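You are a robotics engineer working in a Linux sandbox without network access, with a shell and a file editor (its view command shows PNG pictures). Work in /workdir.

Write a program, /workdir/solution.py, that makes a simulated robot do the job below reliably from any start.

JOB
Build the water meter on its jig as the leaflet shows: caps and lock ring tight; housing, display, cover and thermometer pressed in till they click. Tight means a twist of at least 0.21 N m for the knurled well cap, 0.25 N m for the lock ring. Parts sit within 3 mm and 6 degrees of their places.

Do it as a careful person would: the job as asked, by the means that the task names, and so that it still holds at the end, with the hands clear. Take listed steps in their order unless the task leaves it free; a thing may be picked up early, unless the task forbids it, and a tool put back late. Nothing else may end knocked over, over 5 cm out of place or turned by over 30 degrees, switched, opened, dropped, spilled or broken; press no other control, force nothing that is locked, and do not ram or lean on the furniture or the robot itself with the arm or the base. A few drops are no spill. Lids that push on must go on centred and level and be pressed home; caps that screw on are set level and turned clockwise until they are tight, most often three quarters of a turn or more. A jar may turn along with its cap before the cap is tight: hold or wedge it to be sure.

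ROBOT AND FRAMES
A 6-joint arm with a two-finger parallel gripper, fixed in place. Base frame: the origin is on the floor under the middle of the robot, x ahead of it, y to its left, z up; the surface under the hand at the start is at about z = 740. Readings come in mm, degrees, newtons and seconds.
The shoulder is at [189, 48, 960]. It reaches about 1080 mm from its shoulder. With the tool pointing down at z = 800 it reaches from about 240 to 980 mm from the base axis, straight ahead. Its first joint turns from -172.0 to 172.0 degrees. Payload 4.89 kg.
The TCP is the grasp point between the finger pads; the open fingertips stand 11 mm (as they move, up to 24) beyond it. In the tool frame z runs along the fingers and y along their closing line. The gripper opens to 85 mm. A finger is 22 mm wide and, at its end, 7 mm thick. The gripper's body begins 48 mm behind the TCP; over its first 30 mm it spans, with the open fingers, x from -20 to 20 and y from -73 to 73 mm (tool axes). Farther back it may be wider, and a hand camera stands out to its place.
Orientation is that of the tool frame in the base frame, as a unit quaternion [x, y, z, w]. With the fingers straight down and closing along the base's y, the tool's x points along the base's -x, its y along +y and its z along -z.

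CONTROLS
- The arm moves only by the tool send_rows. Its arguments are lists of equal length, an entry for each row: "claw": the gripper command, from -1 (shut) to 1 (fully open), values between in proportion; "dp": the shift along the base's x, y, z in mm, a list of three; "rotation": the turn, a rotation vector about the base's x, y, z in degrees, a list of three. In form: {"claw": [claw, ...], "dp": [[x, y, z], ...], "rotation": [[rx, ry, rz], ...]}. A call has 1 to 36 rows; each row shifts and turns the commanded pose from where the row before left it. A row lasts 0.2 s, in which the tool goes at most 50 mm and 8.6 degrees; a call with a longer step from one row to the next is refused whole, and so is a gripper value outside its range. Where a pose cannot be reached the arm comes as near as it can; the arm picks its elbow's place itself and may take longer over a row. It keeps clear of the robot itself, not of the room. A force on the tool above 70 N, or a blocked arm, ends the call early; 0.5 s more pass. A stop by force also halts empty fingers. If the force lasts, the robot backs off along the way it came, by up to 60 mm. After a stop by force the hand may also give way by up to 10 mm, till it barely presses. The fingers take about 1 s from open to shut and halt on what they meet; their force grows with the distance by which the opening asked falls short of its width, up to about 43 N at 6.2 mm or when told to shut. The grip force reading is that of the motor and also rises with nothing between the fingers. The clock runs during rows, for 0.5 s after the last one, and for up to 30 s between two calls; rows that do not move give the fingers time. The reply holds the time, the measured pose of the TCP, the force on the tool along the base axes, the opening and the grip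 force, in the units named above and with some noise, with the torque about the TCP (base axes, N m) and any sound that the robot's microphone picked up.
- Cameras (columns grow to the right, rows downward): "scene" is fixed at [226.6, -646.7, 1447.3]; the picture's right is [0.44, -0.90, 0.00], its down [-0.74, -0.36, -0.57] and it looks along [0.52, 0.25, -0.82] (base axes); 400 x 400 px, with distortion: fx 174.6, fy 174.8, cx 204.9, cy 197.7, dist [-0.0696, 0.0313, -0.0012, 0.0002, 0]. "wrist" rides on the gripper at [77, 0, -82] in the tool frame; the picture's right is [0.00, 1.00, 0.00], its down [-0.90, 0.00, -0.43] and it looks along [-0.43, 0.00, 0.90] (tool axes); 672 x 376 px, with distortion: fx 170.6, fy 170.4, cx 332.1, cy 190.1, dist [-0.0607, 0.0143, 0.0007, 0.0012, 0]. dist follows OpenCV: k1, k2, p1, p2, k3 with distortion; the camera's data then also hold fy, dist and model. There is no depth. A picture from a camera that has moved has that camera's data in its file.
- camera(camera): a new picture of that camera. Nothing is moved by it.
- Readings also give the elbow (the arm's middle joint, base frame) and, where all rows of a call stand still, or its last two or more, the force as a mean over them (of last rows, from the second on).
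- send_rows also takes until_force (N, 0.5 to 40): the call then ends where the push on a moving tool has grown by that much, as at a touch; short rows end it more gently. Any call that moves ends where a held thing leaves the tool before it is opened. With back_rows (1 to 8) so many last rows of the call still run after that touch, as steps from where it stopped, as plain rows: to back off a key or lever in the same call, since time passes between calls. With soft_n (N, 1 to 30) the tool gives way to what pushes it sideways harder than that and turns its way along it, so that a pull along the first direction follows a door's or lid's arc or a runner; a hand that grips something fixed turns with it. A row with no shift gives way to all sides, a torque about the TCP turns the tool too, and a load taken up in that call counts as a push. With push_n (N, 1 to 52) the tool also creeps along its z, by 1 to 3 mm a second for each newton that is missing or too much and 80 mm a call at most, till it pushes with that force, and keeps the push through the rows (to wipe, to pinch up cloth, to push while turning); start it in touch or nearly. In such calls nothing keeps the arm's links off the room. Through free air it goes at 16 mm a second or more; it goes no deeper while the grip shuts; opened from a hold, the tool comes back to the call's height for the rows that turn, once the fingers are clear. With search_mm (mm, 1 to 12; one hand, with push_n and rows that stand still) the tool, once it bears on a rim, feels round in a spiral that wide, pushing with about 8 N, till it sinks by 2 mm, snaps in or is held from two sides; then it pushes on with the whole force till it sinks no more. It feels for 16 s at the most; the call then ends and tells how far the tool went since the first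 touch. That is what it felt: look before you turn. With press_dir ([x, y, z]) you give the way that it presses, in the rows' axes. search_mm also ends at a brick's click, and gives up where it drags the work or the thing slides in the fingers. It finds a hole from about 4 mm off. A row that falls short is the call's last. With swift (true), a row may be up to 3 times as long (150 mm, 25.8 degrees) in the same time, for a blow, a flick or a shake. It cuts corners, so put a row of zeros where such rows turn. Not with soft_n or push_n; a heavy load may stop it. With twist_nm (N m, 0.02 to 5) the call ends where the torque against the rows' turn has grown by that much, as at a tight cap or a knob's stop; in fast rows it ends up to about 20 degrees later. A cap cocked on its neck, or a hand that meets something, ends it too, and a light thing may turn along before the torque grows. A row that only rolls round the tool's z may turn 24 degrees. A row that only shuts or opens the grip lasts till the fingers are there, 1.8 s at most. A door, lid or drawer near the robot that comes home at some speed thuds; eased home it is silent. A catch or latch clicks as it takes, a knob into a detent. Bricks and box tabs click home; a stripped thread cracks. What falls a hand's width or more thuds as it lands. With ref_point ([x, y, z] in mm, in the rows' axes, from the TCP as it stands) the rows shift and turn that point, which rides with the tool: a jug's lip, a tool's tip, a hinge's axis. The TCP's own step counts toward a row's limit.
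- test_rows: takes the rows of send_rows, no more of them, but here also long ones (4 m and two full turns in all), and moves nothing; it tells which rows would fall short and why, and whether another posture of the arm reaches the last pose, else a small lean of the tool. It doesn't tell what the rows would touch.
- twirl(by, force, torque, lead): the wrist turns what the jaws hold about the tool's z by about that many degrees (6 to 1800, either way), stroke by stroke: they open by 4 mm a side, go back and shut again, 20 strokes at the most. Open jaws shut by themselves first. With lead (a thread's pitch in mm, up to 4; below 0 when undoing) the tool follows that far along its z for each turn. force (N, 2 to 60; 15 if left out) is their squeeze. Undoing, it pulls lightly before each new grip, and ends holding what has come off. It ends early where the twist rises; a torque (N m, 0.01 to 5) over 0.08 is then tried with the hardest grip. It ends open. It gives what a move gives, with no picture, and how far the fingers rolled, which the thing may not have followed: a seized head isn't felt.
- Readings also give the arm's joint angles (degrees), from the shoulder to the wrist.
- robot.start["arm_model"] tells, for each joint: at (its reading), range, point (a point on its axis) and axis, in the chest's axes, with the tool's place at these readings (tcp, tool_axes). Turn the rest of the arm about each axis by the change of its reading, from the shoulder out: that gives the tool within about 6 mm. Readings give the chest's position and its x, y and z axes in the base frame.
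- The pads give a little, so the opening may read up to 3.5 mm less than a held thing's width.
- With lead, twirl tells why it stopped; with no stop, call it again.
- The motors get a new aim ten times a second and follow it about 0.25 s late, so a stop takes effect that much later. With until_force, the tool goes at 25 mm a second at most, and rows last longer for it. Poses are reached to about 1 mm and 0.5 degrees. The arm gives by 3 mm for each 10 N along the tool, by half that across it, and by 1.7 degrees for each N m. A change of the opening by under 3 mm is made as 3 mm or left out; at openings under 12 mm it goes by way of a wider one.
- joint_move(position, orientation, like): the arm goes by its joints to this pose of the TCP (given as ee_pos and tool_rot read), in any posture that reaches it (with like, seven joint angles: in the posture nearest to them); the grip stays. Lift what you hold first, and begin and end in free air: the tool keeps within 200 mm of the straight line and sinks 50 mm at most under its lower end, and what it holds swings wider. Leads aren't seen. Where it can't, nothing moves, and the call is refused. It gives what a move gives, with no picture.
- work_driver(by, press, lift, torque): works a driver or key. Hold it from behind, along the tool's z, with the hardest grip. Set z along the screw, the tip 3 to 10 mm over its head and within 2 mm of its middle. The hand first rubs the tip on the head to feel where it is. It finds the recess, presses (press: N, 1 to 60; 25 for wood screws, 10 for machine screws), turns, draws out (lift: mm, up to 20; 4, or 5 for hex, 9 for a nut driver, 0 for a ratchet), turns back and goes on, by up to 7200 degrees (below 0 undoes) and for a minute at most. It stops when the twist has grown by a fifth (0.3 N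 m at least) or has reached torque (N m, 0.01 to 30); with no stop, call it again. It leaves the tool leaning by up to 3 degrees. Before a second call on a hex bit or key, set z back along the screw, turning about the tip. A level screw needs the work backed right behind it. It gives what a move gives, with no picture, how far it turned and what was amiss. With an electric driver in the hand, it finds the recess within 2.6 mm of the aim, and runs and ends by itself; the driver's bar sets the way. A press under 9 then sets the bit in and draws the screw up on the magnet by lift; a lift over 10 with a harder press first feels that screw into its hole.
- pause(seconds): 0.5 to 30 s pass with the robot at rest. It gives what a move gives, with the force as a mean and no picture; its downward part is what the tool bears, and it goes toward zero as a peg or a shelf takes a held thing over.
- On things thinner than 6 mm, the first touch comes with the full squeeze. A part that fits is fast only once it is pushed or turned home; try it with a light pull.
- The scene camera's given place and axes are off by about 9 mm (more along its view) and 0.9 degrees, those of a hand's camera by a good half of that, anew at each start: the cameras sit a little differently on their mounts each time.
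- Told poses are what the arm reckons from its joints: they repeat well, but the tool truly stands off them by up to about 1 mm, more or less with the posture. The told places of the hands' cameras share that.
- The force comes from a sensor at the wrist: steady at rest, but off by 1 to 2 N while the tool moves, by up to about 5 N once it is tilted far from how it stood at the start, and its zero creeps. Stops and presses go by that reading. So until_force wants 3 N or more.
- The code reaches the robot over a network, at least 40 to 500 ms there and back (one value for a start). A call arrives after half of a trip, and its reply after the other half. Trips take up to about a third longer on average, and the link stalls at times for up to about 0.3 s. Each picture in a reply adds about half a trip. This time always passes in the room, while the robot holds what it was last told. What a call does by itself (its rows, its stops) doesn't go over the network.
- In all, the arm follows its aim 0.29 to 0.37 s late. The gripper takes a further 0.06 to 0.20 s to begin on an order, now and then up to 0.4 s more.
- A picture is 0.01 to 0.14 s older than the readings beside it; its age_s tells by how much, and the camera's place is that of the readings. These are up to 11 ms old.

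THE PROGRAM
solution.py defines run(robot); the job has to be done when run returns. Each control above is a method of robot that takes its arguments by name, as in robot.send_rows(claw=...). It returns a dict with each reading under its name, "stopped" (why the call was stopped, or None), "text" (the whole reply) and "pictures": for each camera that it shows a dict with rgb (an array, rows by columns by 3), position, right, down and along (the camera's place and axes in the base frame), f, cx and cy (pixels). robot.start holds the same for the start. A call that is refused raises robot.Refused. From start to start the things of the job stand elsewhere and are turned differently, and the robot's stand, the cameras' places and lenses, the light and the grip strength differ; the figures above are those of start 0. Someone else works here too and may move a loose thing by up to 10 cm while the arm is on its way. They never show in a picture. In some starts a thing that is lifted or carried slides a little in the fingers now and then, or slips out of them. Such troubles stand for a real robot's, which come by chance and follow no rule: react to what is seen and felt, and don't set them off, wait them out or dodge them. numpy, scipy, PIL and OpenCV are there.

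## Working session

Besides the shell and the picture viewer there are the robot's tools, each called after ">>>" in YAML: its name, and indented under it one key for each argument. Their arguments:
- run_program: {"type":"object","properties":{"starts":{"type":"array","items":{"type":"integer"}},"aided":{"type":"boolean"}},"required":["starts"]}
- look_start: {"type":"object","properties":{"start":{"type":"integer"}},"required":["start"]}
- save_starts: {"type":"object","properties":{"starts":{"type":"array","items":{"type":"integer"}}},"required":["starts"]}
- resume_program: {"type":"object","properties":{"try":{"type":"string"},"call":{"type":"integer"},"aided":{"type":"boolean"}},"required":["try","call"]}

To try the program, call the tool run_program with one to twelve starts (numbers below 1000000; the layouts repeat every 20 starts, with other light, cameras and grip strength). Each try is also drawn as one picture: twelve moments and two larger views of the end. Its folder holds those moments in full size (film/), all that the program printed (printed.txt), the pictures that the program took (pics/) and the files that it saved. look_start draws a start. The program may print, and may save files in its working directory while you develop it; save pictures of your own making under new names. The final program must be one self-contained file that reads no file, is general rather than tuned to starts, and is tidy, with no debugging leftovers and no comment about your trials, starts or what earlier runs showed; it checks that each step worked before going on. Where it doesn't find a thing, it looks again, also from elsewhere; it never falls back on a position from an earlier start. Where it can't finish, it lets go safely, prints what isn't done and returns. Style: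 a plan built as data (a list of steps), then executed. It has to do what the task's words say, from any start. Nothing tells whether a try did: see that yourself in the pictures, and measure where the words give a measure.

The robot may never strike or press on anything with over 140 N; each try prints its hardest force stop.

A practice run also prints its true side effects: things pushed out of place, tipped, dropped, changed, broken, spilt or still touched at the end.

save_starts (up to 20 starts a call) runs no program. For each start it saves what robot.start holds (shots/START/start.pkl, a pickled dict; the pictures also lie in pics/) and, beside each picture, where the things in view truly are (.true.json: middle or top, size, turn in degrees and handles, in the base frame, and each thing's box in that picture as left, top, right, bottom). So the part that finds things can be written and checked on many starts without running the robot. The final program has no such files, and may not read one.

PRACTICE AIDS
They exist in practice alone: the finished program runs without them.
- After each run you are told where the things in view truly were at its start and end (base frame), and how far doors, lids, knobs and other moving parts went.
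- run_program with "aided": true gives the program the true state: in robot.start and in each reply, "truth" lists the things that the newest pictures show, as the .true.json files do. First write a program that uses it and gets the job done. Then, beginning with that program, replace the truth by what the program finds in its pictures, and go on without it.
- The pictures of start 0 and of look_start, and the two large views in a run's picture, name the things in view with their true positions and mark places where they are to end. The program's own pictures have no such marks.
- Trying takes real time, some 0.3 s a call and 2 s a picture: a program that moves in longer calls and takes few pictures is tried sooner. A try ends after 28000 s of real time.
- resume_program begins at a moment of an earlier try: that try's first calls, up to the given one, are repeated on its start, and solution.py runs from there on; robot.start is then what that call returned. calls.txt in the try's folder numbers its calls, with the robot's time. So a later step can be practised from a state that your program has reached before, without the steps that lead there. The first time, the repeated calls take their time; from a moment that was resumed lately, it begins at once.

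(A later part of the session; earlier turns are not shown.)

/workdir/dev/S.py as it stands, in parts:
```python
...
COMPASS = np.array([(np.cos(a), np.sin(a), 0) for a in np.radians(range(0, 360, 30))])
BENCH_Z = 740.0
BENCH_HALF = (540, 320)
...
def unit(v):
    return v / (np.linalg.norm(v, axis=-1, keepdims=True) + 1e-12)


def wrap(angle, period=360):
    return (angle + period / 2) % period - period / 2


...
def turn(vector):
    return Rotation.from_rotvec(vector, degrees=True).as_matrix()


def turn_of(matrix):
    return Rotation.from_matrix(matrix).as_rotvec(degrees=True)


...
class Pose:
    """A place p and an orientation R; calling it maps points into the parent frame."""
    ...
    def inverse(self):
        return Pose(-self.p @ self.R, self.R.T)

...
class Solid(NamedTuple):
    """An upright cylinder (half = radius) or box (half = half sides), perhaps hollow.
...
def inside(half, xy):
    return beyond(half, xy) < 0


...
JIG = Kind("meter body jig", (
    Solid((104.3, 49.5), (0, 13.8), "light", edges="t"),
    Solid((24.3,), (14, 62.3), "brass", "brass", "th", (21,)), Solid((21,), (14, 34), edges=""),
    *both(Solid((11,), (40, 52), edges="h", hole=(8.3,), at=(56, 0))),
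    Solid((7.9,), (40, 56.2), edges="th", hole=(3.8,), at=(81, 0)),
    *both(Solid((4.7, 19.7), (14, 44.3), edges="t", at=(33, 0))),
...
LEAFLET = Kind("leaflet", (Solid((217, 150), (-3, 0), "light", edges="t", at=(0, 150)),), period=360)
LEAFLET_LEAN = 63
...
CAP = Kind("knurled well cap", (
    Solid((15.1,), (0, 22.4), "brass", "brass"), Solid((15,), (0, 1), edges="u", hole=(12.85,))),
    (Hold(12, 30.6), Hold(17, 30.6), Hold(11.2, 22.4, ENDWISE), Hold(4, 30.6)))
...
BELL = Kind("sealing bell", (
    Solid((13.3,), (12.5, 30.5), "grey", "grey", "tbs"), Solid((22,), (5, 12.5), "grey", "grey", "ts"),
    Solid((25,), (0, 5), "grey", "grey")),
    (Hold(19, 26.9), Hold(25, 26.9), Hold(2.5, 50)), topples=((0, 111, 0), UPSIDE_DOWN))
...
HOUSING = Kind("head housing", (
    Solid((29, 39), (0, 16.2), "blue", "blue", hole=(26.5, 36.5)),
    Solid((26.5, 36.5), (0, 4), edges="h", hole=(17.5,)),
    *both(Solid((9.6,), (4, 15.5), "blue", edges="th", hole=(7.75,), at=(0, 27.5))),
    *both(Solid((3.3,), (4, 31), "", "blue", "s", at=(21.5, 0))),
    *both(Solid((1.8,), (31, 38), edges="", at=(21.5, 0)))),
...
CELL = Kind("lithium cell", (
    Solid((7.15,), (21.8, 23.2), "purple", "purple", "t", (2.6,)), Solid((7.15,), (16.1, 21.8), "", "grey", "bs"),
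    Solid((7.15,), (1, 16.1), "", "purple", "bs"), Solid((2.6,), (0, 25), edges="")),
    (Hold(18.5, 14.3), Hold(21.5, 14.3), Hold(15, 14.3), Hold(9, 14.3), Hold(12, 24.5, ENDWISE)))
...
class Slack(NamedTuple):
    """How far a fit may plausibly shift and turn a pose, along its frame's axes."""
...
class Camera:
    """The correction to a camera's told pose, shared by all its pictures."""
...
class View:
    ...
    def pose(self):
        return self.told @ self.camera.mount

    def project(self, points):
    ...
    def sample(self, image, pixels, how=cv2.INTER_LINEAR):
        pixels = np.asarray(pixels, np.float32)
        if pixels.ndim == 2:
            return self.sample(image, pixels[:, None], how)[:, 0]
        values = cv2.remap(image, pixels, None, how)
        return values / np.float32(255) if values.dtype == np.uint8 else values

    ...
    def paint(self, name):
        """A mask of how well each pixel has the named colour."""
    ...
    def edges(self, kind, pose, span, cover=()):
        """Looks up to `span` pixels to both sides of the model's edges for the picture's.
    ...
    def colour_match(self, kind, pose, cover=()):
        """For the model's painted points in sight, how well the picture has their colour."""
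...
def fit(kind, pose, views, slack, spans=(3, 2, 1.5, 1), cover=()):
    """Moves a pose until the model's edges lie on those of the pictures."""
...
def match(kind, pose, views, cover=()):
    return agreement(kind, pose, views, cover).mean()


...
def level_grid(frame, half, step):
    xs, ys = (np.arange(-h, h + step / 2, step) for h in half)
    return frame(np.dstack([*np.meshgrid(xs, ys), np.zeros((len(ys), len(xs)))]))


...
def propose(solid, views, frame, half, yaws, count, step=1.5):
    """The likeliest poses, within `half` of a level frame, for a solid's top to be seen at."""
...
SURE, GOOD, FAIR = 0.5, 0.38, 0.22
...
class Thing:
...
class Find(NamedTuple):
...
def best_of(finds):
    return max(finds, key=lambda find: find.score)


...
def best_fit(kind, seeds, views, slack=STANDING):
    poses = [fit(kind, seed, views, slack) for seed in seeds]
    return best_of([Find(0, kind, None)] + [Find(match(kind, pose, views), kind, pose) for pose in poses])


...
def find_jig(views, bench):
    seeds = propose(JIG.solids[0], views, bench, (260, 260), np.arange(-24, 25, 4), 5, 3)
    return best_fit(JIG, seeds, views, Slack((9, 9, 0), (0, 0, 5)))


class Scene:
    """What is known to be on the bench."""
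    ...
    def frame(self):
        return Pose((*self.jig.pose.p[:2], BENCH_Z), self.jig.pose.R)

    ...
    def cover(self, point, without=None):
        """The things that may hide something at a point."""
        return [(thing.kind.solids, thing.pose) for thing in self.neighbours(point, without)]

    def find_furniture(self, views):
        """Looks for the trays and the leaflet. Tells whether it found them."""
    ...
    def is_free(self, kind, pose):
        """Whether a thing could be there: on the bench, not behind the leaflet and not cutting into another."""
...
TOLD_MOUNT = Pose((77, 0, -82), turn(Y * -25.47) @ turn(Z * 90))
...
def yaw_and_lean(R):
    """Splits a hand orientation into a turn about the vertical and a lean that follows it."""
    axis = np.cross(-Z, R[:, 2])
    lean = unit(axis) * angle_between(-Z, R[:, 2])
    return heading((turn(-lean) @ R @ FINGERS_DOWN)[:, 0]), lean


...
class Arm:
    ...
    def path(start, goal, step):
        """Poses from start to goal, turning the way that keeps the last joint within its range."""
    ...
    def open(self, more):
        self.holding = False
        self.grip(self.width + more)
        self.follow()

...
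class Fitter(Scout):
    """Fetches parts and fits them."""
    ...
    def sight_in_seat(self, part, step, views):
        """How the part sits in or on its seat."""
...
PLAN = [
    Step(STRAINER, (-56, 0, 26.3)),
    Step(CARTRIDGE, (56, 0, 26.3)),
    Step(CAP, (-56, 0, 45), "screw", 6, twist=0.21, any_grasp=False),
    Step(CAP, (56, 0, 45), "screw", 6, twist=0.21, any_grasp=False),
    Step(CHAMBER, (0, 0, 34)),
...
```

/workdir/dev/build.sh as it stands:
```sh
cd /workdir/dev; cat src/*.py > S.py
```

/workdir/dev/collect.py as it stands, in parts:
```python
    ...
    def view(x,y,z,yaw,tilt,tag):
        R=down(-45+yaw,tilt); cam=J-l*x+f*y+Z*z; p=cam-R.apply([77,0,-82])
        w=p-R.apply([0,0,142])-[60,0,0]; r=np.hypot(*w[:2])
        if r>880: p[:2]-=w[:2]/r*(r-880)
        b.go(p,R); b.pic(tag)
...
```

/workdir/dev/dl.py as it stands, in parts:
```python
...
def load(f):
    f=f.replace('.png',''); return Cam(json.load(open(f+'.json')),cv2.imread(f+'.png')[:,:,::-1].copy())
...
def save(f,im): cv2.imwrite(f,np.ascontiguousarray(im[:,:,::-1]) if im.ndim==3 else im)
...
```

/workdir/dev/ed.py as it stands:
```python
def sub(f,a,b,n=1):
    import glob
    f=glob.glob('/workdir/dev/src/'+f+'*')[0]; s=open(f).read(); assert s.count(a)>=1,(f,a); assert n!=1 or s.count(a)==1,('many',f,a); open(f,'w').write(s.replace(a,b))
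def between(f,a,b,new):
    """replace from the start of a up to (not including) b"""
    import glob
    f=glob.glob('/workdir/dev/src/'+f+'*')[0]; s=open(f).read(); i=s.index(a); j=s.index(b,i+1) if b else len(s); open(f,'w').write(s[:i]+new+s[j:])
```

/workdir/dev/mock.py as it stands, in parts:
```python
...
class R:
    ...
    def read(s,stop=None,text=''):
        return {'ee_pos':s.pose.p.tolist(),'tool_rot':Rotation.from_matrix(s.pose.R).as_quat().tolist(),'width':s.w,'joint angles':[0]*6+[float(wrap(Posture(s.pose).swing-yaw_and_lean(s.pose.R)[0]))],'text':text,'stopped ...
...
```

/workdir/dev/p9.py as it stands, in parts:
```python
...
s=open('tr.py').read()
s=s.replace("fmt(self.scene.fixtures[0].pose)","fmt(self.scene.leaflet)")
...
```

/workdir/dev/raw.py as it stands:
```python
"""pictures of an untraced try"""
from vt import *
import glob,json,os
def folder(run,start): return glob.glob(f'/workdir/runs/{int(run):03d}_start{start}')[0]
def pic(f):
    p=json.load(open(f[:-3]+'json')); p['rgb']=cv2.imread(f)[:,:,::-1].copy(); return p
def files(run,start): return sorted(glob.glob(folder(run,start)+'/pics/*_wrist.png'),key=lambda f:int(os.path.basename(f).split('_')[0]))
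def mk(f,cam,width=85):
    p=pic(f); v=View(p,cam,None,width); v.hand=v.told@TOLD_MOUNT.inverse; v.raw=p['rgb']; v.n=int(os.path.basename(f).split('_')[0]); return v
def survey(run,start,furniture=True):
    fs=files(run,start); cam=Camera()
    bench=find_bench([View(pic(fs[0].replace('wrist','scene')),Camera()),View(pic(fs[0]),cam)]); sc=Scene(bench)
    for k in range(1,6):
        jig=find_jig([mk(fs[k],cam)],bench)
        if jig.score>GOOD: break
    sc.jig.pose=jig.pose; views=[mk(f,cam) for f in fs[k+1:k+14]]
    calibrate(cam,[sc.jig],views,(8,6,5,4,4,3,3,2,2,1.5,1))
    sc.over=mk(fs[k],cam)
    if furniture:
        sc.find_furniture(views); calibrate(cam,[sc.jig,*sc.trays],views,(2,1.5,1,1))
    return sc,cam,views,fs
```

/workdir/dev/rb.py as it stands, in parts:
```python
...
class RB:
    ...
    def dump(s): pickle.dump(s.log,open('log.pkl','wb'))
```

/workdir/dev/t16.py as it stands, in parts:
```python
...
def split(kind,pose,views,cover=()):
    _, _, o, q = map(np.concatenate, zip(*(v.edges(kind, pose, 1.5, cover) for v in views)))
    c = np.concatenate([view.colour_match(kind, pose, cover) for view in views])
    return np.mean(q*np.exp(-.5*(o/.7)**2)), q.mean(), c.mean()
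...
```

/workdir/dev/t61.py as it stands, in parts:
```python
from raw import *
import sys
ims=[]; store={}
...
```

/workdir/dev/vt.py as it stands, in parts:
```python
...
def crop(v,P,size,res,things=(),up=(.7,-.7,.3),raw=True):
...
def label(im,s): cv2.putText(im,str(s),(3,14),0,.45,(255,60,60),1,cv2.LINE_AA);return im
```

View /workdir/dev/a.png

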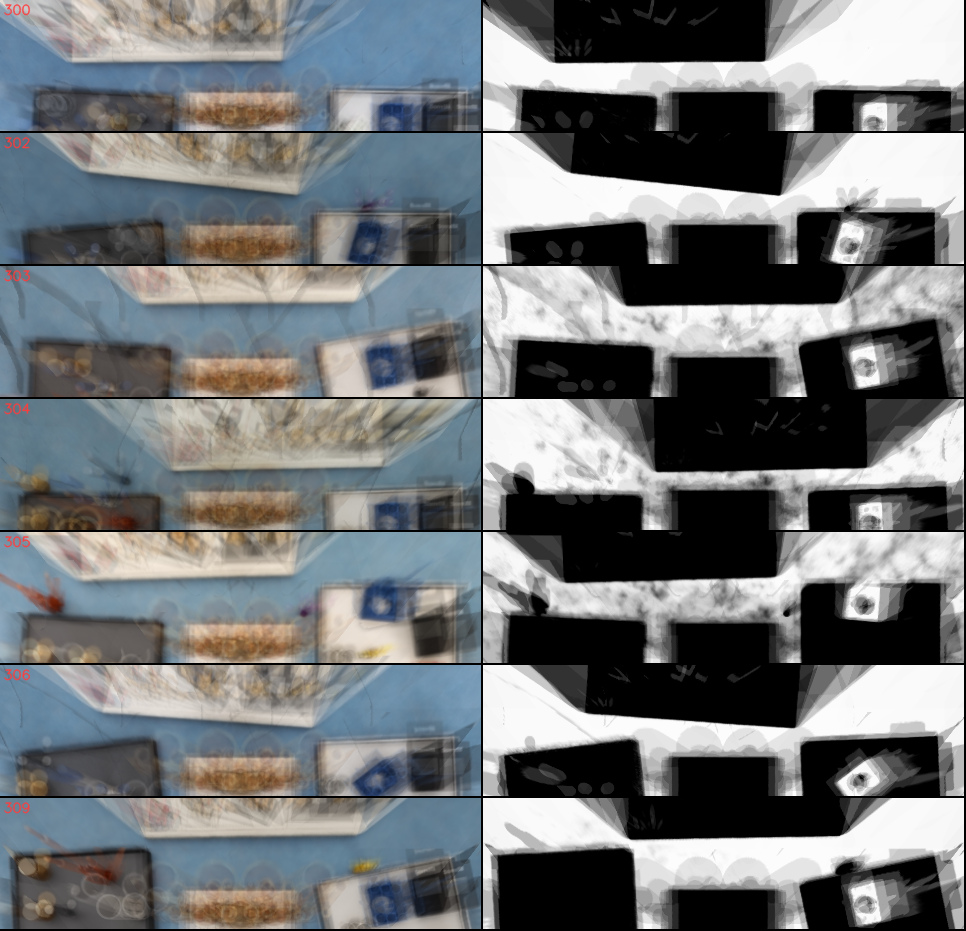

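```bash
cd /workdir/dev; cat ed.py; cp -r src src_022; python3 - <<'E'
from ed import *
between('d','def find_bench(views):','def find_jig(','''def find_on_mat(views, frame, half, step, yaws, patches):
    """Where, near a level frame, weighted patches (weight, half sizes, middle) best match the blue mat."""
    grid = level_grid(frame, half, step)
    mat = np.max([view.sample(view.paint("mat") & view.clear, view.project(grid)) for view in views], 0)
    reach, finds = step * np.ceil(max(np.hypot(*size) for _, size, _ in patches) / step), []
    for yaw in yaws:
        xy = level_grid(Pose(yaw=-yaw), (reach, reach), step)[..., :2]
        kernel = np.float32(sum(weight * inside(size, xy - middle) for weight, size, middle in patches))
        scores = cv2.filter2D(mat, -1, kernel / kernel.clip(0).sum(), borderType=cv2.BORDER_CONSTANT)
        finds.append(Find(scores.max(), None, Pose(grid.reshape(-1, 3)[scores.argmax()], yaw=frame.yaw + yaw)))
    return best_of(finds)


def find_bench(views):
    """A level frame in the middle of the blue mat, with y pointing away from the robot."""
    patches = [(weight, np.add(BENCH_HALF, more), 0) for more, weight in ((0, 1), (-120, -0.6), (60, -0.3))]
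    bench = find_on_mat(views, Pose((600, -200, BENCH_Z)), (1000, 1100), 10, range(0, 180, 3), patches).pose
    return bench if bench.R[:, 1] @ bench.p > 0 else bench @ Pose(yaw=180)


def find_leaflet(views, jig):
    """The mat shows before its foot and to both sides, but not behind it."""
    width = LEAFLET.solids[0].half[0]
    patches = (1, (width + 16, 15), 0), (-2, (width, 7.5), (0, 7.5))
    score, _, foot, _ = find_on_mat(views, jig @ Pose(Y * 140), (620, 110), 2, range(-14, 15), patches)
    return Find(score, LEAFLET, foot @ Pose(R=turn(X * LEAFLET_LEAN)))


''')
between('d','''        seeds = propose(Solid((LEAFLET.solids[0].half[0], 20)''','''    def is_free(''','''        finds.append(find_leaflet(views, self.frame))
        if min(find.score for find in finds) < FAIR / 2:
            return False
        *self.trays, self.leaflet = [Thing(find.kind, find.pose) for find in finds]
        return True

''')
E
sh build.sh; cat > t60.py <<'E'
from raw import *
import sys
for start in sys.argv[2:]:
    run=sys.argv[1]
    sc,cam,views,fs=survey(run,start,False)
    t=time.time(); f=find_leaflet(views,sc.frame); q=sc.frame.inverse@f.pose; t=time.time()-t
    g=best_fit(LEAFLET,[f.pose],views,Slack((20,9,0),(0,0,3))); r=sc.frame.inverse@g.pose
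    sc.find_furniture(views)
    print(start,'jig in bench',sc.bench.inverse(sc.jig.pose.p)[:2].round(),q.p.round(),f'y{q.yaw:.0f} s{f.score:.2f} edge {r.p.round()} y{r.yaw:.1f} {g.score:.2f} t{t:.1f}',[ (t.pose.p[:2].round().tolist(),round(match(t.kind,t.pose,views),2)) for t in sc.trays])
E
sed -i 's/^import sys$/import sys,time/' t60.py; python3 t60.py 22 300 301 302 303 304 305 306 307 308 309 310 311;  python3 t60.py 21 161 162 163 164 166 168 170 171 173 175 176 179
```

```text
def sub(f,a,b,n=1):
    import glob
    f=glob.glob('/workdir/dev/src/'+f+'*')[0]; s=open(f).read(); assert s.count(a)>=1,(f,a); assert n!=1 or s.count(a)==1,('many',f,a); open(f,'w').write(s.replace(a,b))
def between(f,a,b,new):
    """replace from the start of a up to (not including) b"""
    import glob
    f=glob.glob('/workdir/dev/src/'+f+'*')[0]; s=open(f).read(); i=s.index(a); j=s.index(b,i+1) if b else len(s); open(f,'w').write(s[:i]+new+s[j:])
300 jig in bench [-18. -62.] [310. 250.   0.] y-0 s0.92 edge [310. 249.   0.] y0.9 0.11 t0.8 [([358.0, -538.0], np.float64(0.56)), ([770.0, -124.0], np.float64(0.49))]
301 jig in bench [ 19. -62.] [ 96. 130.   0.] y0 s0.89 edge [ 97. 132.   0.] y-0.7 0.16 t0.7 [([395.0, -390.0], np.float64(0.57)), ([799.0, -15.0], np.float64(0.59))]
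302 jig in bench [  5. -68.] [-92. 138.   0.] y-6 s0.92 edge [-94. 140.   0.] y-6.2 0.12 t0.8 [([431.0, -496.0], np.float64(0.59)), ([807.0, -81.0], np.float64(0.63))]
303 jig in bench [ 27. -47.] [ 18. 164.   0.] y1 s0.91 edge [ 17. 167.  -0.] y0.5 0.26 t0.8 [([291.0, -531.0], np.float64(0.47)), ([689.0, -103.0], np.float64(0.42))]
304 jig in bench [ 13. -18.] [ 72. 100.   0.] y1 s0.90 edge [ 73. 101.   0.] y1.1 0.15 t0.8 [([396.0, -571.0], np.float64(0.56)), ([816.0, -137.0], np.float64(0.5))]
305 jig in bench [ -9. -67.] [-106.  146.   -0.] y2 s0.89 edge [-108.  149.   -0.] y1.5 0.23 t0.8 [([528.0, -536.0], np.float64(0.33)), ([896.0, -79.0], np.float64(0.42))]
306 jig in bench [  5. -61.] [-66. 130.   0.] y-4 s0.93 edge [-68. 131.   0.] y-4.1 0.22 t0.8 [([395.0, -407.0], np.float64(0.59)), ([793.0, 15.0], np.float64(0.45))]
307 jig in bench [ -3. -62.] [-66. 106.   0.] y2 s0.91 edge [-68. 106.   0.] y1.8 0.11 t0.8 [([351.0, -453.0], np.float64(0.48)), ([757.0, -3.0], np.float64(0.46))]
308 jig in bench [  6. -47.] [ 74. 124.   0.] y-5 s0.93 edge [ 74. 127.   0.] y-5.2 0.25 t0.9 [([376.0, -554.0], np.float64(0.54)), ([777.0, -145.0], np.float64(0.47))]
309 jig in bench [-15. -69.] [ 22. 162.  -0.] y1 s0.95 edge [ 21. 165.   0.] y0.7 0.22 t0.8 [([458.0, -564.0], np.float64(0.61)), ([912.0, -149.0], np.float64(0.45))]
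310 jig in bench [  5. -62.] [ 52. 126.   0.] y-2 s0.79 edge [ 47. 128.  -0.] y-2.7 0.32 t0.9 [([326.0, -485.0], np.float64(0.49)), ([720.0, -83.0], np.float64(0.44))]
311 jig in bench [ 12. -76.] [-26. 158.   0.] y3 s0.92 edge [-31. 158.  -0.] y2.7 0.16 t0.9 [([360.0, -355.0], np.float64(0.56)), ([741.0, 46.0], np.float64(0.59))]
161 jig in bench [ -2. -68.] [102. 128.   0.] y0 s0.91 edge [101. 132.   0.] y-0.6 0.17 t0.7 [([395.0, -391.0], np.float64(0.56)), ([801.0, -17.0], np.float64(0.54))]
162 jig in bench [-19. -69.] [-98. 140.   0.] y-6 s0.91 edge [-99. 141.   0.] y-6.2 0.21 t0.9 [([430.0, -497.0], np.float64(0.58)), ([804.0, -80.0], np.float64(0.5))]
163 jig in bench [-15. -62.] [ 18. 166.   0.] y1 s0.92 edge [ 18. 168.  -0.] y0.4 0.29 t0.6 [([289.0, -531.0], np.float64(0.53)), ([687.0, -100.0], np.float64(0.55))]
164 jig in bench [ -2. -60.] [ 76. 102.   0.] y1 s0.90 edge [ 78. 101.   0.] y1.1 0.23 t0.6 [([398.0, -572.0], np.float64(0.55)), ([817.0, -137.0], np.float64(0.48))]
166 jig in bench [ -1. -55.] [-62. 128.   0.] y-4 s0.93 edge [-64. 131.   0.] y-4.1 0.11 t0.7 [([394.0, -406.0], np.float64(0.55)), ([794.0, 14.0], np.float64(0.37))]
168 jig in bench [ -3. -39.] [-368.  250.   -0.] y-0 s0.60 edge [-367.  251.    0.] y-0.3 0.07 t0.8 [([375.0, -554.0], np.float64(0.53)), ([779.0, -147.0], np.float64(0.37))]
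170 jig in bench [ -1. -56.] [ 30. 130.  -0.] y-3 s0.78 edge [ 30. 129.   0.] y-2.7 0.21 t0.8 [([325.0, -485.0], np.float64(0.59)), ([719.0, -83.0], np.float64(0.51))]
171 jig in bench [ -3. -62.] [-40. 158.   0.] y3 s0.92 edge [-38. 161.   0.] y2.7 0.32 t0.9 [([360.0, -355.0], np.float64(0.54)), ([739.0, 48.0], np.float64(0.34))]
173 jig in bench [ -8. -55.] [304. 250.   0.] y-0 s0.79 edge [304. 249.  -0.] y0.8 0.09 t0.9 [([426.0, -511.0], np.float64(0.5)), ([814.0, -112.0], np.float64(0.49))]
175 jig in bench [  6. -68.] [ -8. 162.   0.] y-2 s0.92 edge [ -8. 164.   0.] y-2.0 0.26 t0.9 [([442.0, -557.0], np.float64(0.61)), ([814.0, -112.0], np.float64(0.54))]
176 jig in bench [  6. -53.] [-42. 146.  -0.] y-2 s0.94 edge [-42. 149.   0.] y-1.9 0.27 t0.9 [([360.0, -567.0], np.float64(0.52)), ([761.0, -162.0], np.float64(0.4))]
179 jig in bench [  4. -60.] [-62. 156.   0.] y-2 s0.77 edge [-60. 160.   0.] y-1.8 0.25 t0.8 [([537.0, -461.0], np.float64(0.57)), ([938.0, -42.0], np.float64(0.46))]
```

```bash
cd /workdir/dev; python3 - <<'E'
from ed import *
sub('d','kernel / kernel.clip(0).sum(), borderType=cv2.BORDER_CONSTANT)','kernel / kernel.clip(0).sum())')
E
sh build.sh; sed -i 's/,\[ (t.pose.*$/)/' t60.py; python3 t60.py 22 300 304 310;  python3 t60.py 21 168 170 173 179
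cat > t62.py <<'E'
from raw import *
sc,cam,views,fs=survey(22,309)
pickle.dump((cam.mount.p,cam.mount.R,sc.jig.pose.p,sc.jig.pose.R),open('/tmp/c309.pkl','wb'))
print(cam.mount.p,turn_of(cam.mount.R))
for i,f in enumerate(fs):
    j=json.load(open(f[:-3]+'json')); h=Pose(j['position'],Rotation.from_matrix(np.array([j['right'],j['down'],j['along']]).T).as_matrix())@TOLD_MOUNT.inverse
    if 55<i<115: print(i,os.path.basename(f)[:-10],sc.frame.inverse(h.p).round(),round(wrap(yaw_and_lean(h.R)[0]+45)),round(np.linalg.norm(yaw_and_lean(h.R)[1])),end=' | ')
print(len(fs))
E
python3 t62.py
```

```text
300 jig in bench [-18. -62.] [-132.  116.    0.] y-0 s0.90 edge [-134.  118.    0.] y0.4 0.42 t0.8
304 jig in bench [ 13. -18.] [ 72. 100.   0.] y1 s0.90 edge [ 73. 101.   0.] y1.1 0.15 t0.8
310 jig in bench [  5. -62.] [ 52. 126.   0.] y-2 s0.79 edge [ 47. 128.  -0.] y-2.7 0.32 t0.8
168 jig in bench [ -3. -39.] [ 66. 126.   0.] y-5 s0.60 edge [ 67. 130.   0.] y-5.1 0.17 t0.8
170 jig in bench [ -1. -56.] [ 30. 130.  -0.] y-3 s0.78 edge [ 30. 129.   0.] y-2.7 0.21 t0.8
173 jig in bench [ -8. -55.] [-66. 138.   0.] y4 s0.78 edge [-67. 141.   0.] y4.4 0.12 t0.6
179 jig in bench [  4. -60.] [-62. 156.   0.] y-2 s0.77 edge [-60. 160.   0.] y-1.8 0.25 t0.6
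[ 2.02 -0.74  6.24] [-0.14  0.08  0.16]
56 379 [  0.  -0. 110.] 0 2 | 57 388 [ -4. -10. 145.] 0 0 | 58 392 [ 247. -103.   71.] -15 0 | 59 400 [  1.  27. 135.] 0 0 | 60 402 [  1.  26. 135.] 0 0 | 61 407 [ -1.  24. 164.] 0 0 | 62 410 [ 40.  39. 150.] -70 30 | 63 412 [ -0.  66. 150.] 0 30 | 64 414 [-42.  38. 150.] 70 30 | 65 418 [ 305. -159.   71.] -30 0 | 66 421 [ 345. -144.   89.] -70 30 | 67 423 [ 305. -117.   78.] 0 30 | 68 425 [ 263. -144.   78.] 70 30 | 69 428 [353. -47.  79.] -70 30 | 70 430 [315. -20.  77.] 0 30 | 71 432 [274. -49.  77.] 70 30 | 72 436 [313. -64.  71.] 15 0 | 73 444 [  1. -28. 136.] 0 0 | 74 446 [  0. -28. 135.] 0 0 | 75 451 [ -1. -31. 165.] 0 0 | 76 453 [ 39. -17. 159.] -70 30 | 77 455 [ -1.  11. 151.] 0 30 | 78 457 [-42. -16. 150.] 70 30 | 79 459 [ 40. -16. 165.] -70 30 | 80 461 [ -1.  13. 165.] 0 30 | 81 463 [-41. -17. 164.] 70 30 | 82 465 [ -3. -33. 155.] 23 4 | 83 474 [  0. -27. 135.] 0 0 | 84 476 [  0. -27. 135.] 0 0 | 85 480 [ -2. -29. 164.] 0 1 | 86 482 [ 39. -15. 159.] -70 30 | 87 484 [ -2.  13. 151.] 0 30 | 88 486 [-42. -15. 151.] 70 30 | 89 488 [ 40. -16. 164.] -70 30 | 90 490 [ -2.  13. 164.] 0 30 | 91 493 [-42. -15. 163.] 70 30 | 92 495 [ -5. -33. 155.] 26 5 | 93 503 [  0. -27. 135.] -1 0 | 94 505 [ -0. -27. 135.] -1 0 | 95 509 [ -1. -30. 164.] 0 0 | 96 511 [ 40. -16. 159.] -70 30 | 97 514 [ -0.  12. 151.] 0 30 | 98 516 [-40. -17. 150.] 70 30 | 99 518 [ 39. -15. 165.] -70 30 | 100 520 [ -0.  13. 165.] 0 30 | 101 522 [-42. -16. 165.] 70 30 | 102 524 [ 40. -15. 155.] -70 30 | 103 526 [ -2.  12. 154.] 0 30 | 104 528 [-41. -16. 154.] 70 30 | 105 531 [ 150. -104.  125.] 0 0 | 106 533 [ 350. -104.  123.] 0 0 | 107 535 [349.  46. 123.] 0 0 | 108 537 [152.  47. 123.] 0 0 | 109 539 [-17. -12. 143.] 60 0 | 110 541 [ -9.  -8. 148.] 40 30 | 111 543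 [  0.  67. 125.] 0 0 | 112 545 [  9.  -8. 148.] -40 30 | 113 547 [ 17. -12. 144.] -60 0 | 114 549 [-150.   47.  125.] 0 0 | 266
```

```bash
cd /workdir/dev; cat > t62.py <<'E'
from raw import *
mp,mR,jp,jR=pickle.load(open('/tmp/c309.pkl','rb')); cam=Camera(); cam.mount=Pose(mp,mR); fs=files(22,309)
sc=Scene(Pose(jp,jR)@Pose((0,60,0))); sc.jig.pose=Pose(jp,jR)
sc.parts=[Thing(s.kind,sc.frame@Pose(s.seat),True) for s in PLAN[:12]]
F=Fitter.__new__(Fitter); F.scene=sc
ims=[]
for step,groups in ((PLAN[12],[[61],[62,63,64]]),(PLAN[13],[[75],[76,77,78],[79,80,81],[85]])):
    part=Thing(CELL); 
    for g in groups:
        vs=[mk(fs[i],cam,23 if len(g)==1 else 85) for i in g]
        f=F.sight_in_seat(part,step,vs); q=sc.frame.inverse@f.pose
        seat=F.seat(step); cover=sc.cover(seat.p,part)
        _,sl,off,qu=map(np.concatenate,zip(*(v.edges(CELL,f.pose,1.5,cover) for v in vs))); col=np.concatenate([v.colour_match(CELL,f.pose,cover) for v in vs])
        marks=qu*np.exp(-.5*(off/.7)**2)+1e-6; facing=(unit(sl)@COMPASS.T)**4; weakest=np.min((marks@facing+3*marks.mean())/(facing.sum(0)+3))
        print(g,round(f.score,2),q.p,round(q.tilt),'edges',marks.mean().round(2),'col',col.mean().round(2),'weak',round(1.25*weakest/marks.mean(),2),len(off),len(col))
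        for v in vs: ims.append(label(crop(v,seat(Z*15),60,60/240,[(CELL,f.pose)] if v is vs[0] else [],up=Z),v.n))
    sc.parts.append(Thing(CELL,F.seat(step),True))
dl.save('a.png',dl.grid(ims,4))
E
python3 t62.py
```

```text
[61] 0.54 [-0.54 26.55 80.49] 1 edges 0.69 col 0.98 weak 1.16 49 60
[62, 63, 64] 0.54 [-0.28 25.83 84.02] 4 edges 0.68 col 0.93 weak 1.12 155 228
[75] 0.23 [ -0.21 -27.14  82.71] 1 edges 0.47 col 0.62 weak 1.11 52 72
[76, 77, 78] 0.1 [ -0.51 -26.61  83.62] 2 edges 0.19 col 0.5 weak 1.1 160 242
[79, 80, 81] 0.13 [ -0.67 -28.09  83.86] 2 edges 0.23 col 0.57 weak 1.06 159 233
[85] 0.23 [ -0.92 -27.01  84.24] 1 edges 0.46 col 0.64 weak 1.22 52 77
```

View /workdir/dev/a.png

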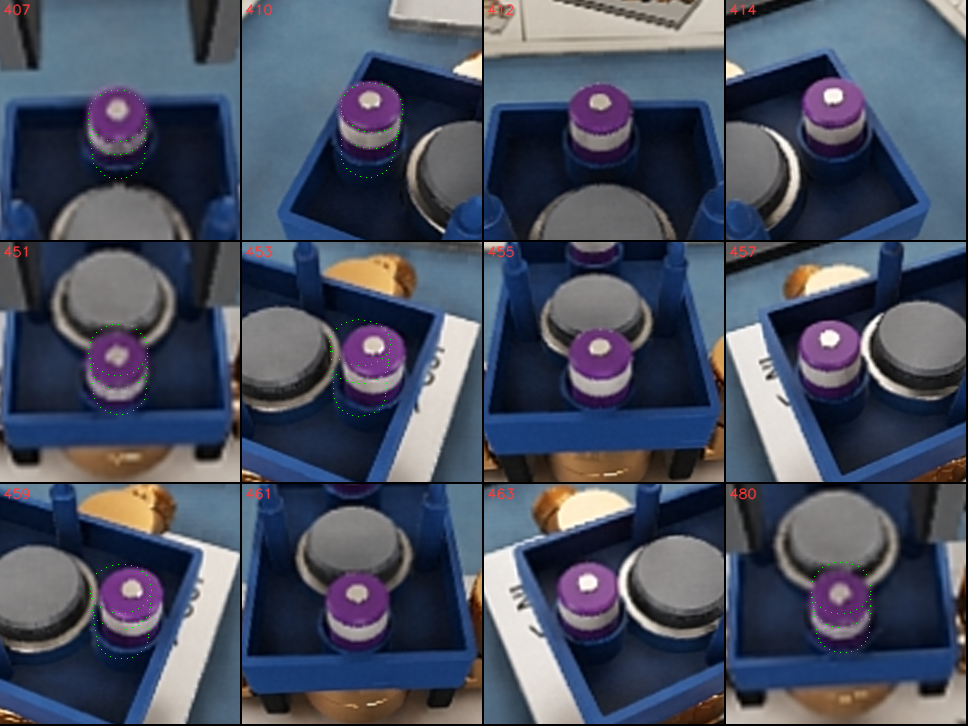

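```bash
cd /workdir/dev; cat > t63.py <<'E'
from raw import *
mp,mR,jp,jR=pickle.load(open('/tmp/c309.pkl','rb')); cam=Camera(); cam.mount=Pose(mp,mR); fs=files(22,309)
sc=Scene(Pose(jp,jR)@Pose((0,60,0))); sc.jig.pose=Pose(jp,jR); print(jp,sc.jig.pose.yaw)
sc.parts=[Thing(s.kind,sc.frame@Pose(s.seat),True) for s in PLAN[:12]]
for g in ([62,63,64],[76,77,78],[79,80,81],[86,87,88]):
    vs=[mk(fs[i],cam) for i in g]
    for kind,seat in ((CELL,PLAN[12].seat),(CELL,PLAN[13].seat),(HOUSING,PLAN[11].seat),(BELL,PLAN[8].seat),(CAP,PLAN[2].seat),(CAP,PLAN[3].seat)):
        p=sc.frame@Pose(seat); cover=[(t.kind.solids,t.pose) for t in sc.parts if t.kind is not kind]
        best=max(((match(kind,q,vs,cover),q) for d in (0*Y,3*Y,-3*Y) for q in [fit(kind,p+sc.frame.R@d,vs,Slack((5,5,5),(0,0,3)),(5,3,2,1.5,1),cover)]),key=lambda a:a[0])
        print(g,kind.name,round(best[0],2),sc.frame.inverse(best[1].p)-seat,round(wrap(best[1].yaw-sc.frame.yaw),1))
E
python3 t63.py
```

```text
[ 702.08 -370.23  740.  ] -135.0077351370794
[62, 63, 64] lithium cell 0.5 [-1.1 -2.6 -0.3] 0.0
[62, 63, 64] lithium cell 0.0 [-0.97  2.66  0.07] -0.0
[62, 63, 64] head housing 0.52 [-1.26 -2.67 -0.28] -0.8
[62, 63, 64] sealing bell 0.55 [-1.32 -3.12 -0.86] -0.0
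[62, 63, 64] knurled well cap 0.48 [-0.88 -2.29  0.61] 0.0
[62, 63, 64] knurled well cap 0.65 [-1.21 -2.7  -0.2 ] -0.0
[76, 77, 78] lithium cell 0.55 [-0.95 -2.49 -0.83] 0.0
[76, 77, 78] lithium cell 0.59 [-1.21 -3.51 -0.41] 0.0
[76, 77, 78] head housing 0.48 [-1.1  -2.7  -0.63] -0.8
[76, 77, 78] sealing bell 0.64 [-1.15 -3.11 -1.27] -0.0
[76, 77, 78] knurled well cap 0.6 [-1.3  -2.56 -0.49] 0.0
[76, 77, 78] knurled well cap 0.71 [-0.84 -3.12 -0.7 ] -0.0
[79, 80, 81] lithium cell 0.59 [-1.02 -2.79 -0.34] 0.0
[79, 80, 81] lithium cell 0.61 [-1.23 -3.54 -0.28] 0.0
[79, 80, 81] head housing 0.48 [-1.15 -2.8  -0.37] -0.9
[79, 80, 81] sealing bell 0.63 [-1.2  -3.07 -1.16] -0.0
[79, 80, 81] knurled well cap 0.58 [-1.36 -2.18 -0.75] 0.0
[79, 80, 81] knurled well cap 0.69 [-0.92 -3.17 -0.46] 0.0
[86, 87, 88] lithium cell 0.6 [-0.97 -2.72 -0.25] 0.0
[86, 87, 88] lithium cell 0.53 [-1.93 -2.84 -0.43] 0.0
[86, 87, 88] head housing 0.46 [-1.14 -2.98 -0.16] -0.8
[86, 87, 88] sealing bell 0.62 [-1.22 -3.2  -1.05] -0.0
[86, 87, 88] knurled well cap 0.58 [-1.45 -2.48 -0.48] -0.0
[86, 87, 88] knurled well cap 0.67 [-0.93 -3.14 -0.7 ] -0.0
```

```bash
cd /workdir/dev; cat > t64.py <<'E'
from raw import *
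import sys
for start in sys.argv[2:]:
    sc,cam,views,fs=survey(sys.argv[1],start); out=[]
    pose=sc.jig.pose
    for i,f in enumerate(fs[15:130]):
        j=json.load(open(f[:-3]+'json')); h=Pose(j['position'],Rotation.from_matrix(np.array([j['right'],j['down'],j['along']]).T).as_matrix())@TOLD_MOUNT.inverse
        q=sc.frame.inverse(h.p)
        if np.hypot(*q[:2])<110:
            v=mk(f,cam,40); pose=fit(JIG,sc.jig.pose,[v],Slack((3,3,0),(0,0,2)),(5,3,2,1.5,1)); d=sc.frame.inverse@pose
            out.append(f'{v.n}@{q[0]:.0f},{q[1]:.0f},{q[2]:.0f}: {d.p[0]:.1f} {d.p[1]:.1f} {d.yaw:.1f} ({match(JIG,pose,[v]):.2f})')
    print(start,' | '.join(out[:32]))
E
python3 t64.py 22 309 300; grep -n "" ../runs/022_start309/calls.txt | sed -n '60,330p' | awk '{print $1,$2,$4}' | grep -c camera
```

```text
309 61@-56,-1,123: 0.0 -0.2 0.0 (0.77) | 75@56,-0,83: 0.2 -0.2 -0.1 (0.32) | 80@57,-1,121: 0.5 -0.5 0.0 (0.62) | 83@100,14,101: -0.1 0.4 -0.2 (0.66) | 85@58,42,100: 0.2 -0.2 -0.3 (0.57) | 88@18,15,101: 0.5 -0.1 -0.3 (0.65) | 107@0,-97,78: 0.2 -3.3 -0.2 (0.34) | 163@-56,-1,130: -0.2 -0.8 0.2 (0.71) | 181@1,-97,78: -0.3 -3.1 0.1 (0.47) | 236@56,-1,129: 0.0 -1.2 -0.3 (0.72) | 249@-0,-2,94: -0.3 -1.3 -0.2 (0.46) | 253@0,-3,132: -0.3 -1.2 -0.2 (0.55) | 267@1,1,145: -0.0 -1.3 -0.1 (0.58) | 281@0,-0,129: -0.1 -1.3 -0.2 (0.54) | 294@0,-0,155: 0.1 -1.1 -0.1 (0.50) | 308@1,-0,151: -0.2 -1.4 -0.1 (0.48) | 349@-0,-1,135: -0.2 -1.0 -0.2 (0.44) | 361@-0,-0,115: -0.4 -1.0 -0.1 (0.45) | 366@1,-1,150: -0.1 -1.3 -0.2 (0.47) | 377@0,0,113: -0.3 -1.0 -0.2 (0.18) | 379@0,-0,110: -0.1 -1.2 -0.2 (0.18) | 388@-4,-10,145: -1.0 -3.4 -0.5 (0.21) | 400@1,27,135: -1.1 -3.2 -0.4 (0.30) | 402@1,26,135: -0.8 -3.2 -0.4 (0.28) | 407@-1,24,164: -1.2 -3.4 -0.4 (0.31) | 410@40,39,150: -1.4 -2.3 0.6 (0.02) |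 412@-0,66,150: -0.6 -1.2 1.1 (0.07) | 414@-42,38,150: -1.3 -2.1 -2.5 (0.02) | 444@1,-28,136: -0.8 -3.5 -0.4 (0.28) | 446@0,-28,135: -0.9 -3.4 -0.4 (0.28) | 451@-1,-31,165: -0.9 -3.7 -0.6 (0.26) | 453@39,-17,159: -1.3 -3.4 -0.3 (0.15)
300 62@-56,-0,124: -0.0 -0.1 0.1 (0.75) | 78@58,-1,124: 0.2 0.0 -0.0 (0.68) | 135@-56,-1,128: -0.1 -0.4 0.1 (0.71) | 184@57,-0,129: 0.3 -0.5 -0.1 (0.66) | 198@0,-0,132: 0.4 -0.3 -0.1 (0.58) | 211@0,1,144: 0.3 -0.4 -0.2 (0.64) | 225@-0,1,129: 0.5 -0.1 -0.2 (0.51) | 239@0,1,155: 0.2 -0.4 -0.1 (0.51) | 272@1,0,151: 0.6 -0.6 -0.1 (0.47) | 312@0,0,133: 0.6 -0.6 -0.2 (0.43) | 326@0,-1,151: 0.3 -0.4 -0.2 (0.47) | 346@1,-0,147: 0.6 -0.6 -0.1 (0.27) | 361@1,27,168: 0.4 -0.4 -0.1 (0.29) | 372@1,-27,134: 0.4 -0.4 -0.1 (0.27) | 377@1,-28,168: 0.7 -0.6 -0.1 (0.27) | 391@0,-0,185: 0.3 -0.2 0.1 (0.20) | 410@0,-0,193: 0.2 1.1 -0.8 (0.24) | 426@1,-97,77: 0.1 -2.4 -0.4 (0.51) | 448@97,8,127: 0.3 -0.0 -1.2 (0.18) | 467@1,1,186: 0.5 -0.5 -0.1 (0.20)
34
```

```bash
cd /workdir/dev; python3 - <<'E'
from raw import *
L=open(folder(22,309)+'/calls.txt').read().split('\n')
fs=files(22,309); cams=[i for i,l in enumerate(L) if l.endswith('camera')]
a=cams[53]; print(os.path.basename(fs[54])); print(' | '.join(L[a:cams[57]+1]))
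mp,mR,jp,jR=pickle.load(open('/tmp/c309.pkl','rb')); cam=Camera(); cam.mount=Pose(mp,mR); fr=Pose(jp,jR)
ims=[]
for i in (53,54,55,56,57):
    v=mk(fs[i],cam,58); P=v.hand((0,0,20)) if i!=57 else fr((0,0,90))
    print(v.n,fr.inverse(v.hand.p),yaw_and_lean(v.hand.R))
    ims.append(label(crop(v,P,150,150/400,[(HOUSING,fr@Pose((0,0,81.4)))],up=Z),v.n))
dl.save('a.png',dl.grid(ims[1:],2))
E
```

```text
369_wrist.png
326 731.3 s camera | 327 732.6 s send_rows | 328 735.4 s send_rows | 329 738.1 s send_rows | 330 739.5 s send_rows | 331 742.7 s send_rows | 332 743.9 s send_rows | 333 746.2 s send_rows | 334 746.3 s camera | 335 749.7 s send_rows | 336 749.8 s camera | 337 767.8 s send_rows | 338 769.8 s send_rows | 339 772.2 s send_rows | 340 774.5 s send_rows | 341 776.9 s send_rows | 342 779.6 s send_rows | 343 781.0 s send_rows | 344 781.1 s camera | 345 782.9 s send_rows | 346 786.0 s send_rows | 347 787.2 s send_rows | 348 787.3 s camera
366 [  0.99  -1.02 150.08] (np.float64(-45.63516836274231), array([ 0.93,  0.68, -0.  ]))
369 [282.39  24.52  76.89] (np.float64(-33.73867784015319), array([-0.18, -0.05,  0.  ]))
377 [  0.03   0.18 113.49] (np.float64(-44.735324834697046), array([-0.06,  0.28,  0.  ]))
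379 [  0.33  -0.32 110.07] (np.float64(-44.71426390487711), array([ 0.92,  1.24, -0.  ]))
388 [ -4.26  -9.57 145.09] (np.float64(-44.89647417513187), array([-0.07,  0.08,  0.  ]))
```

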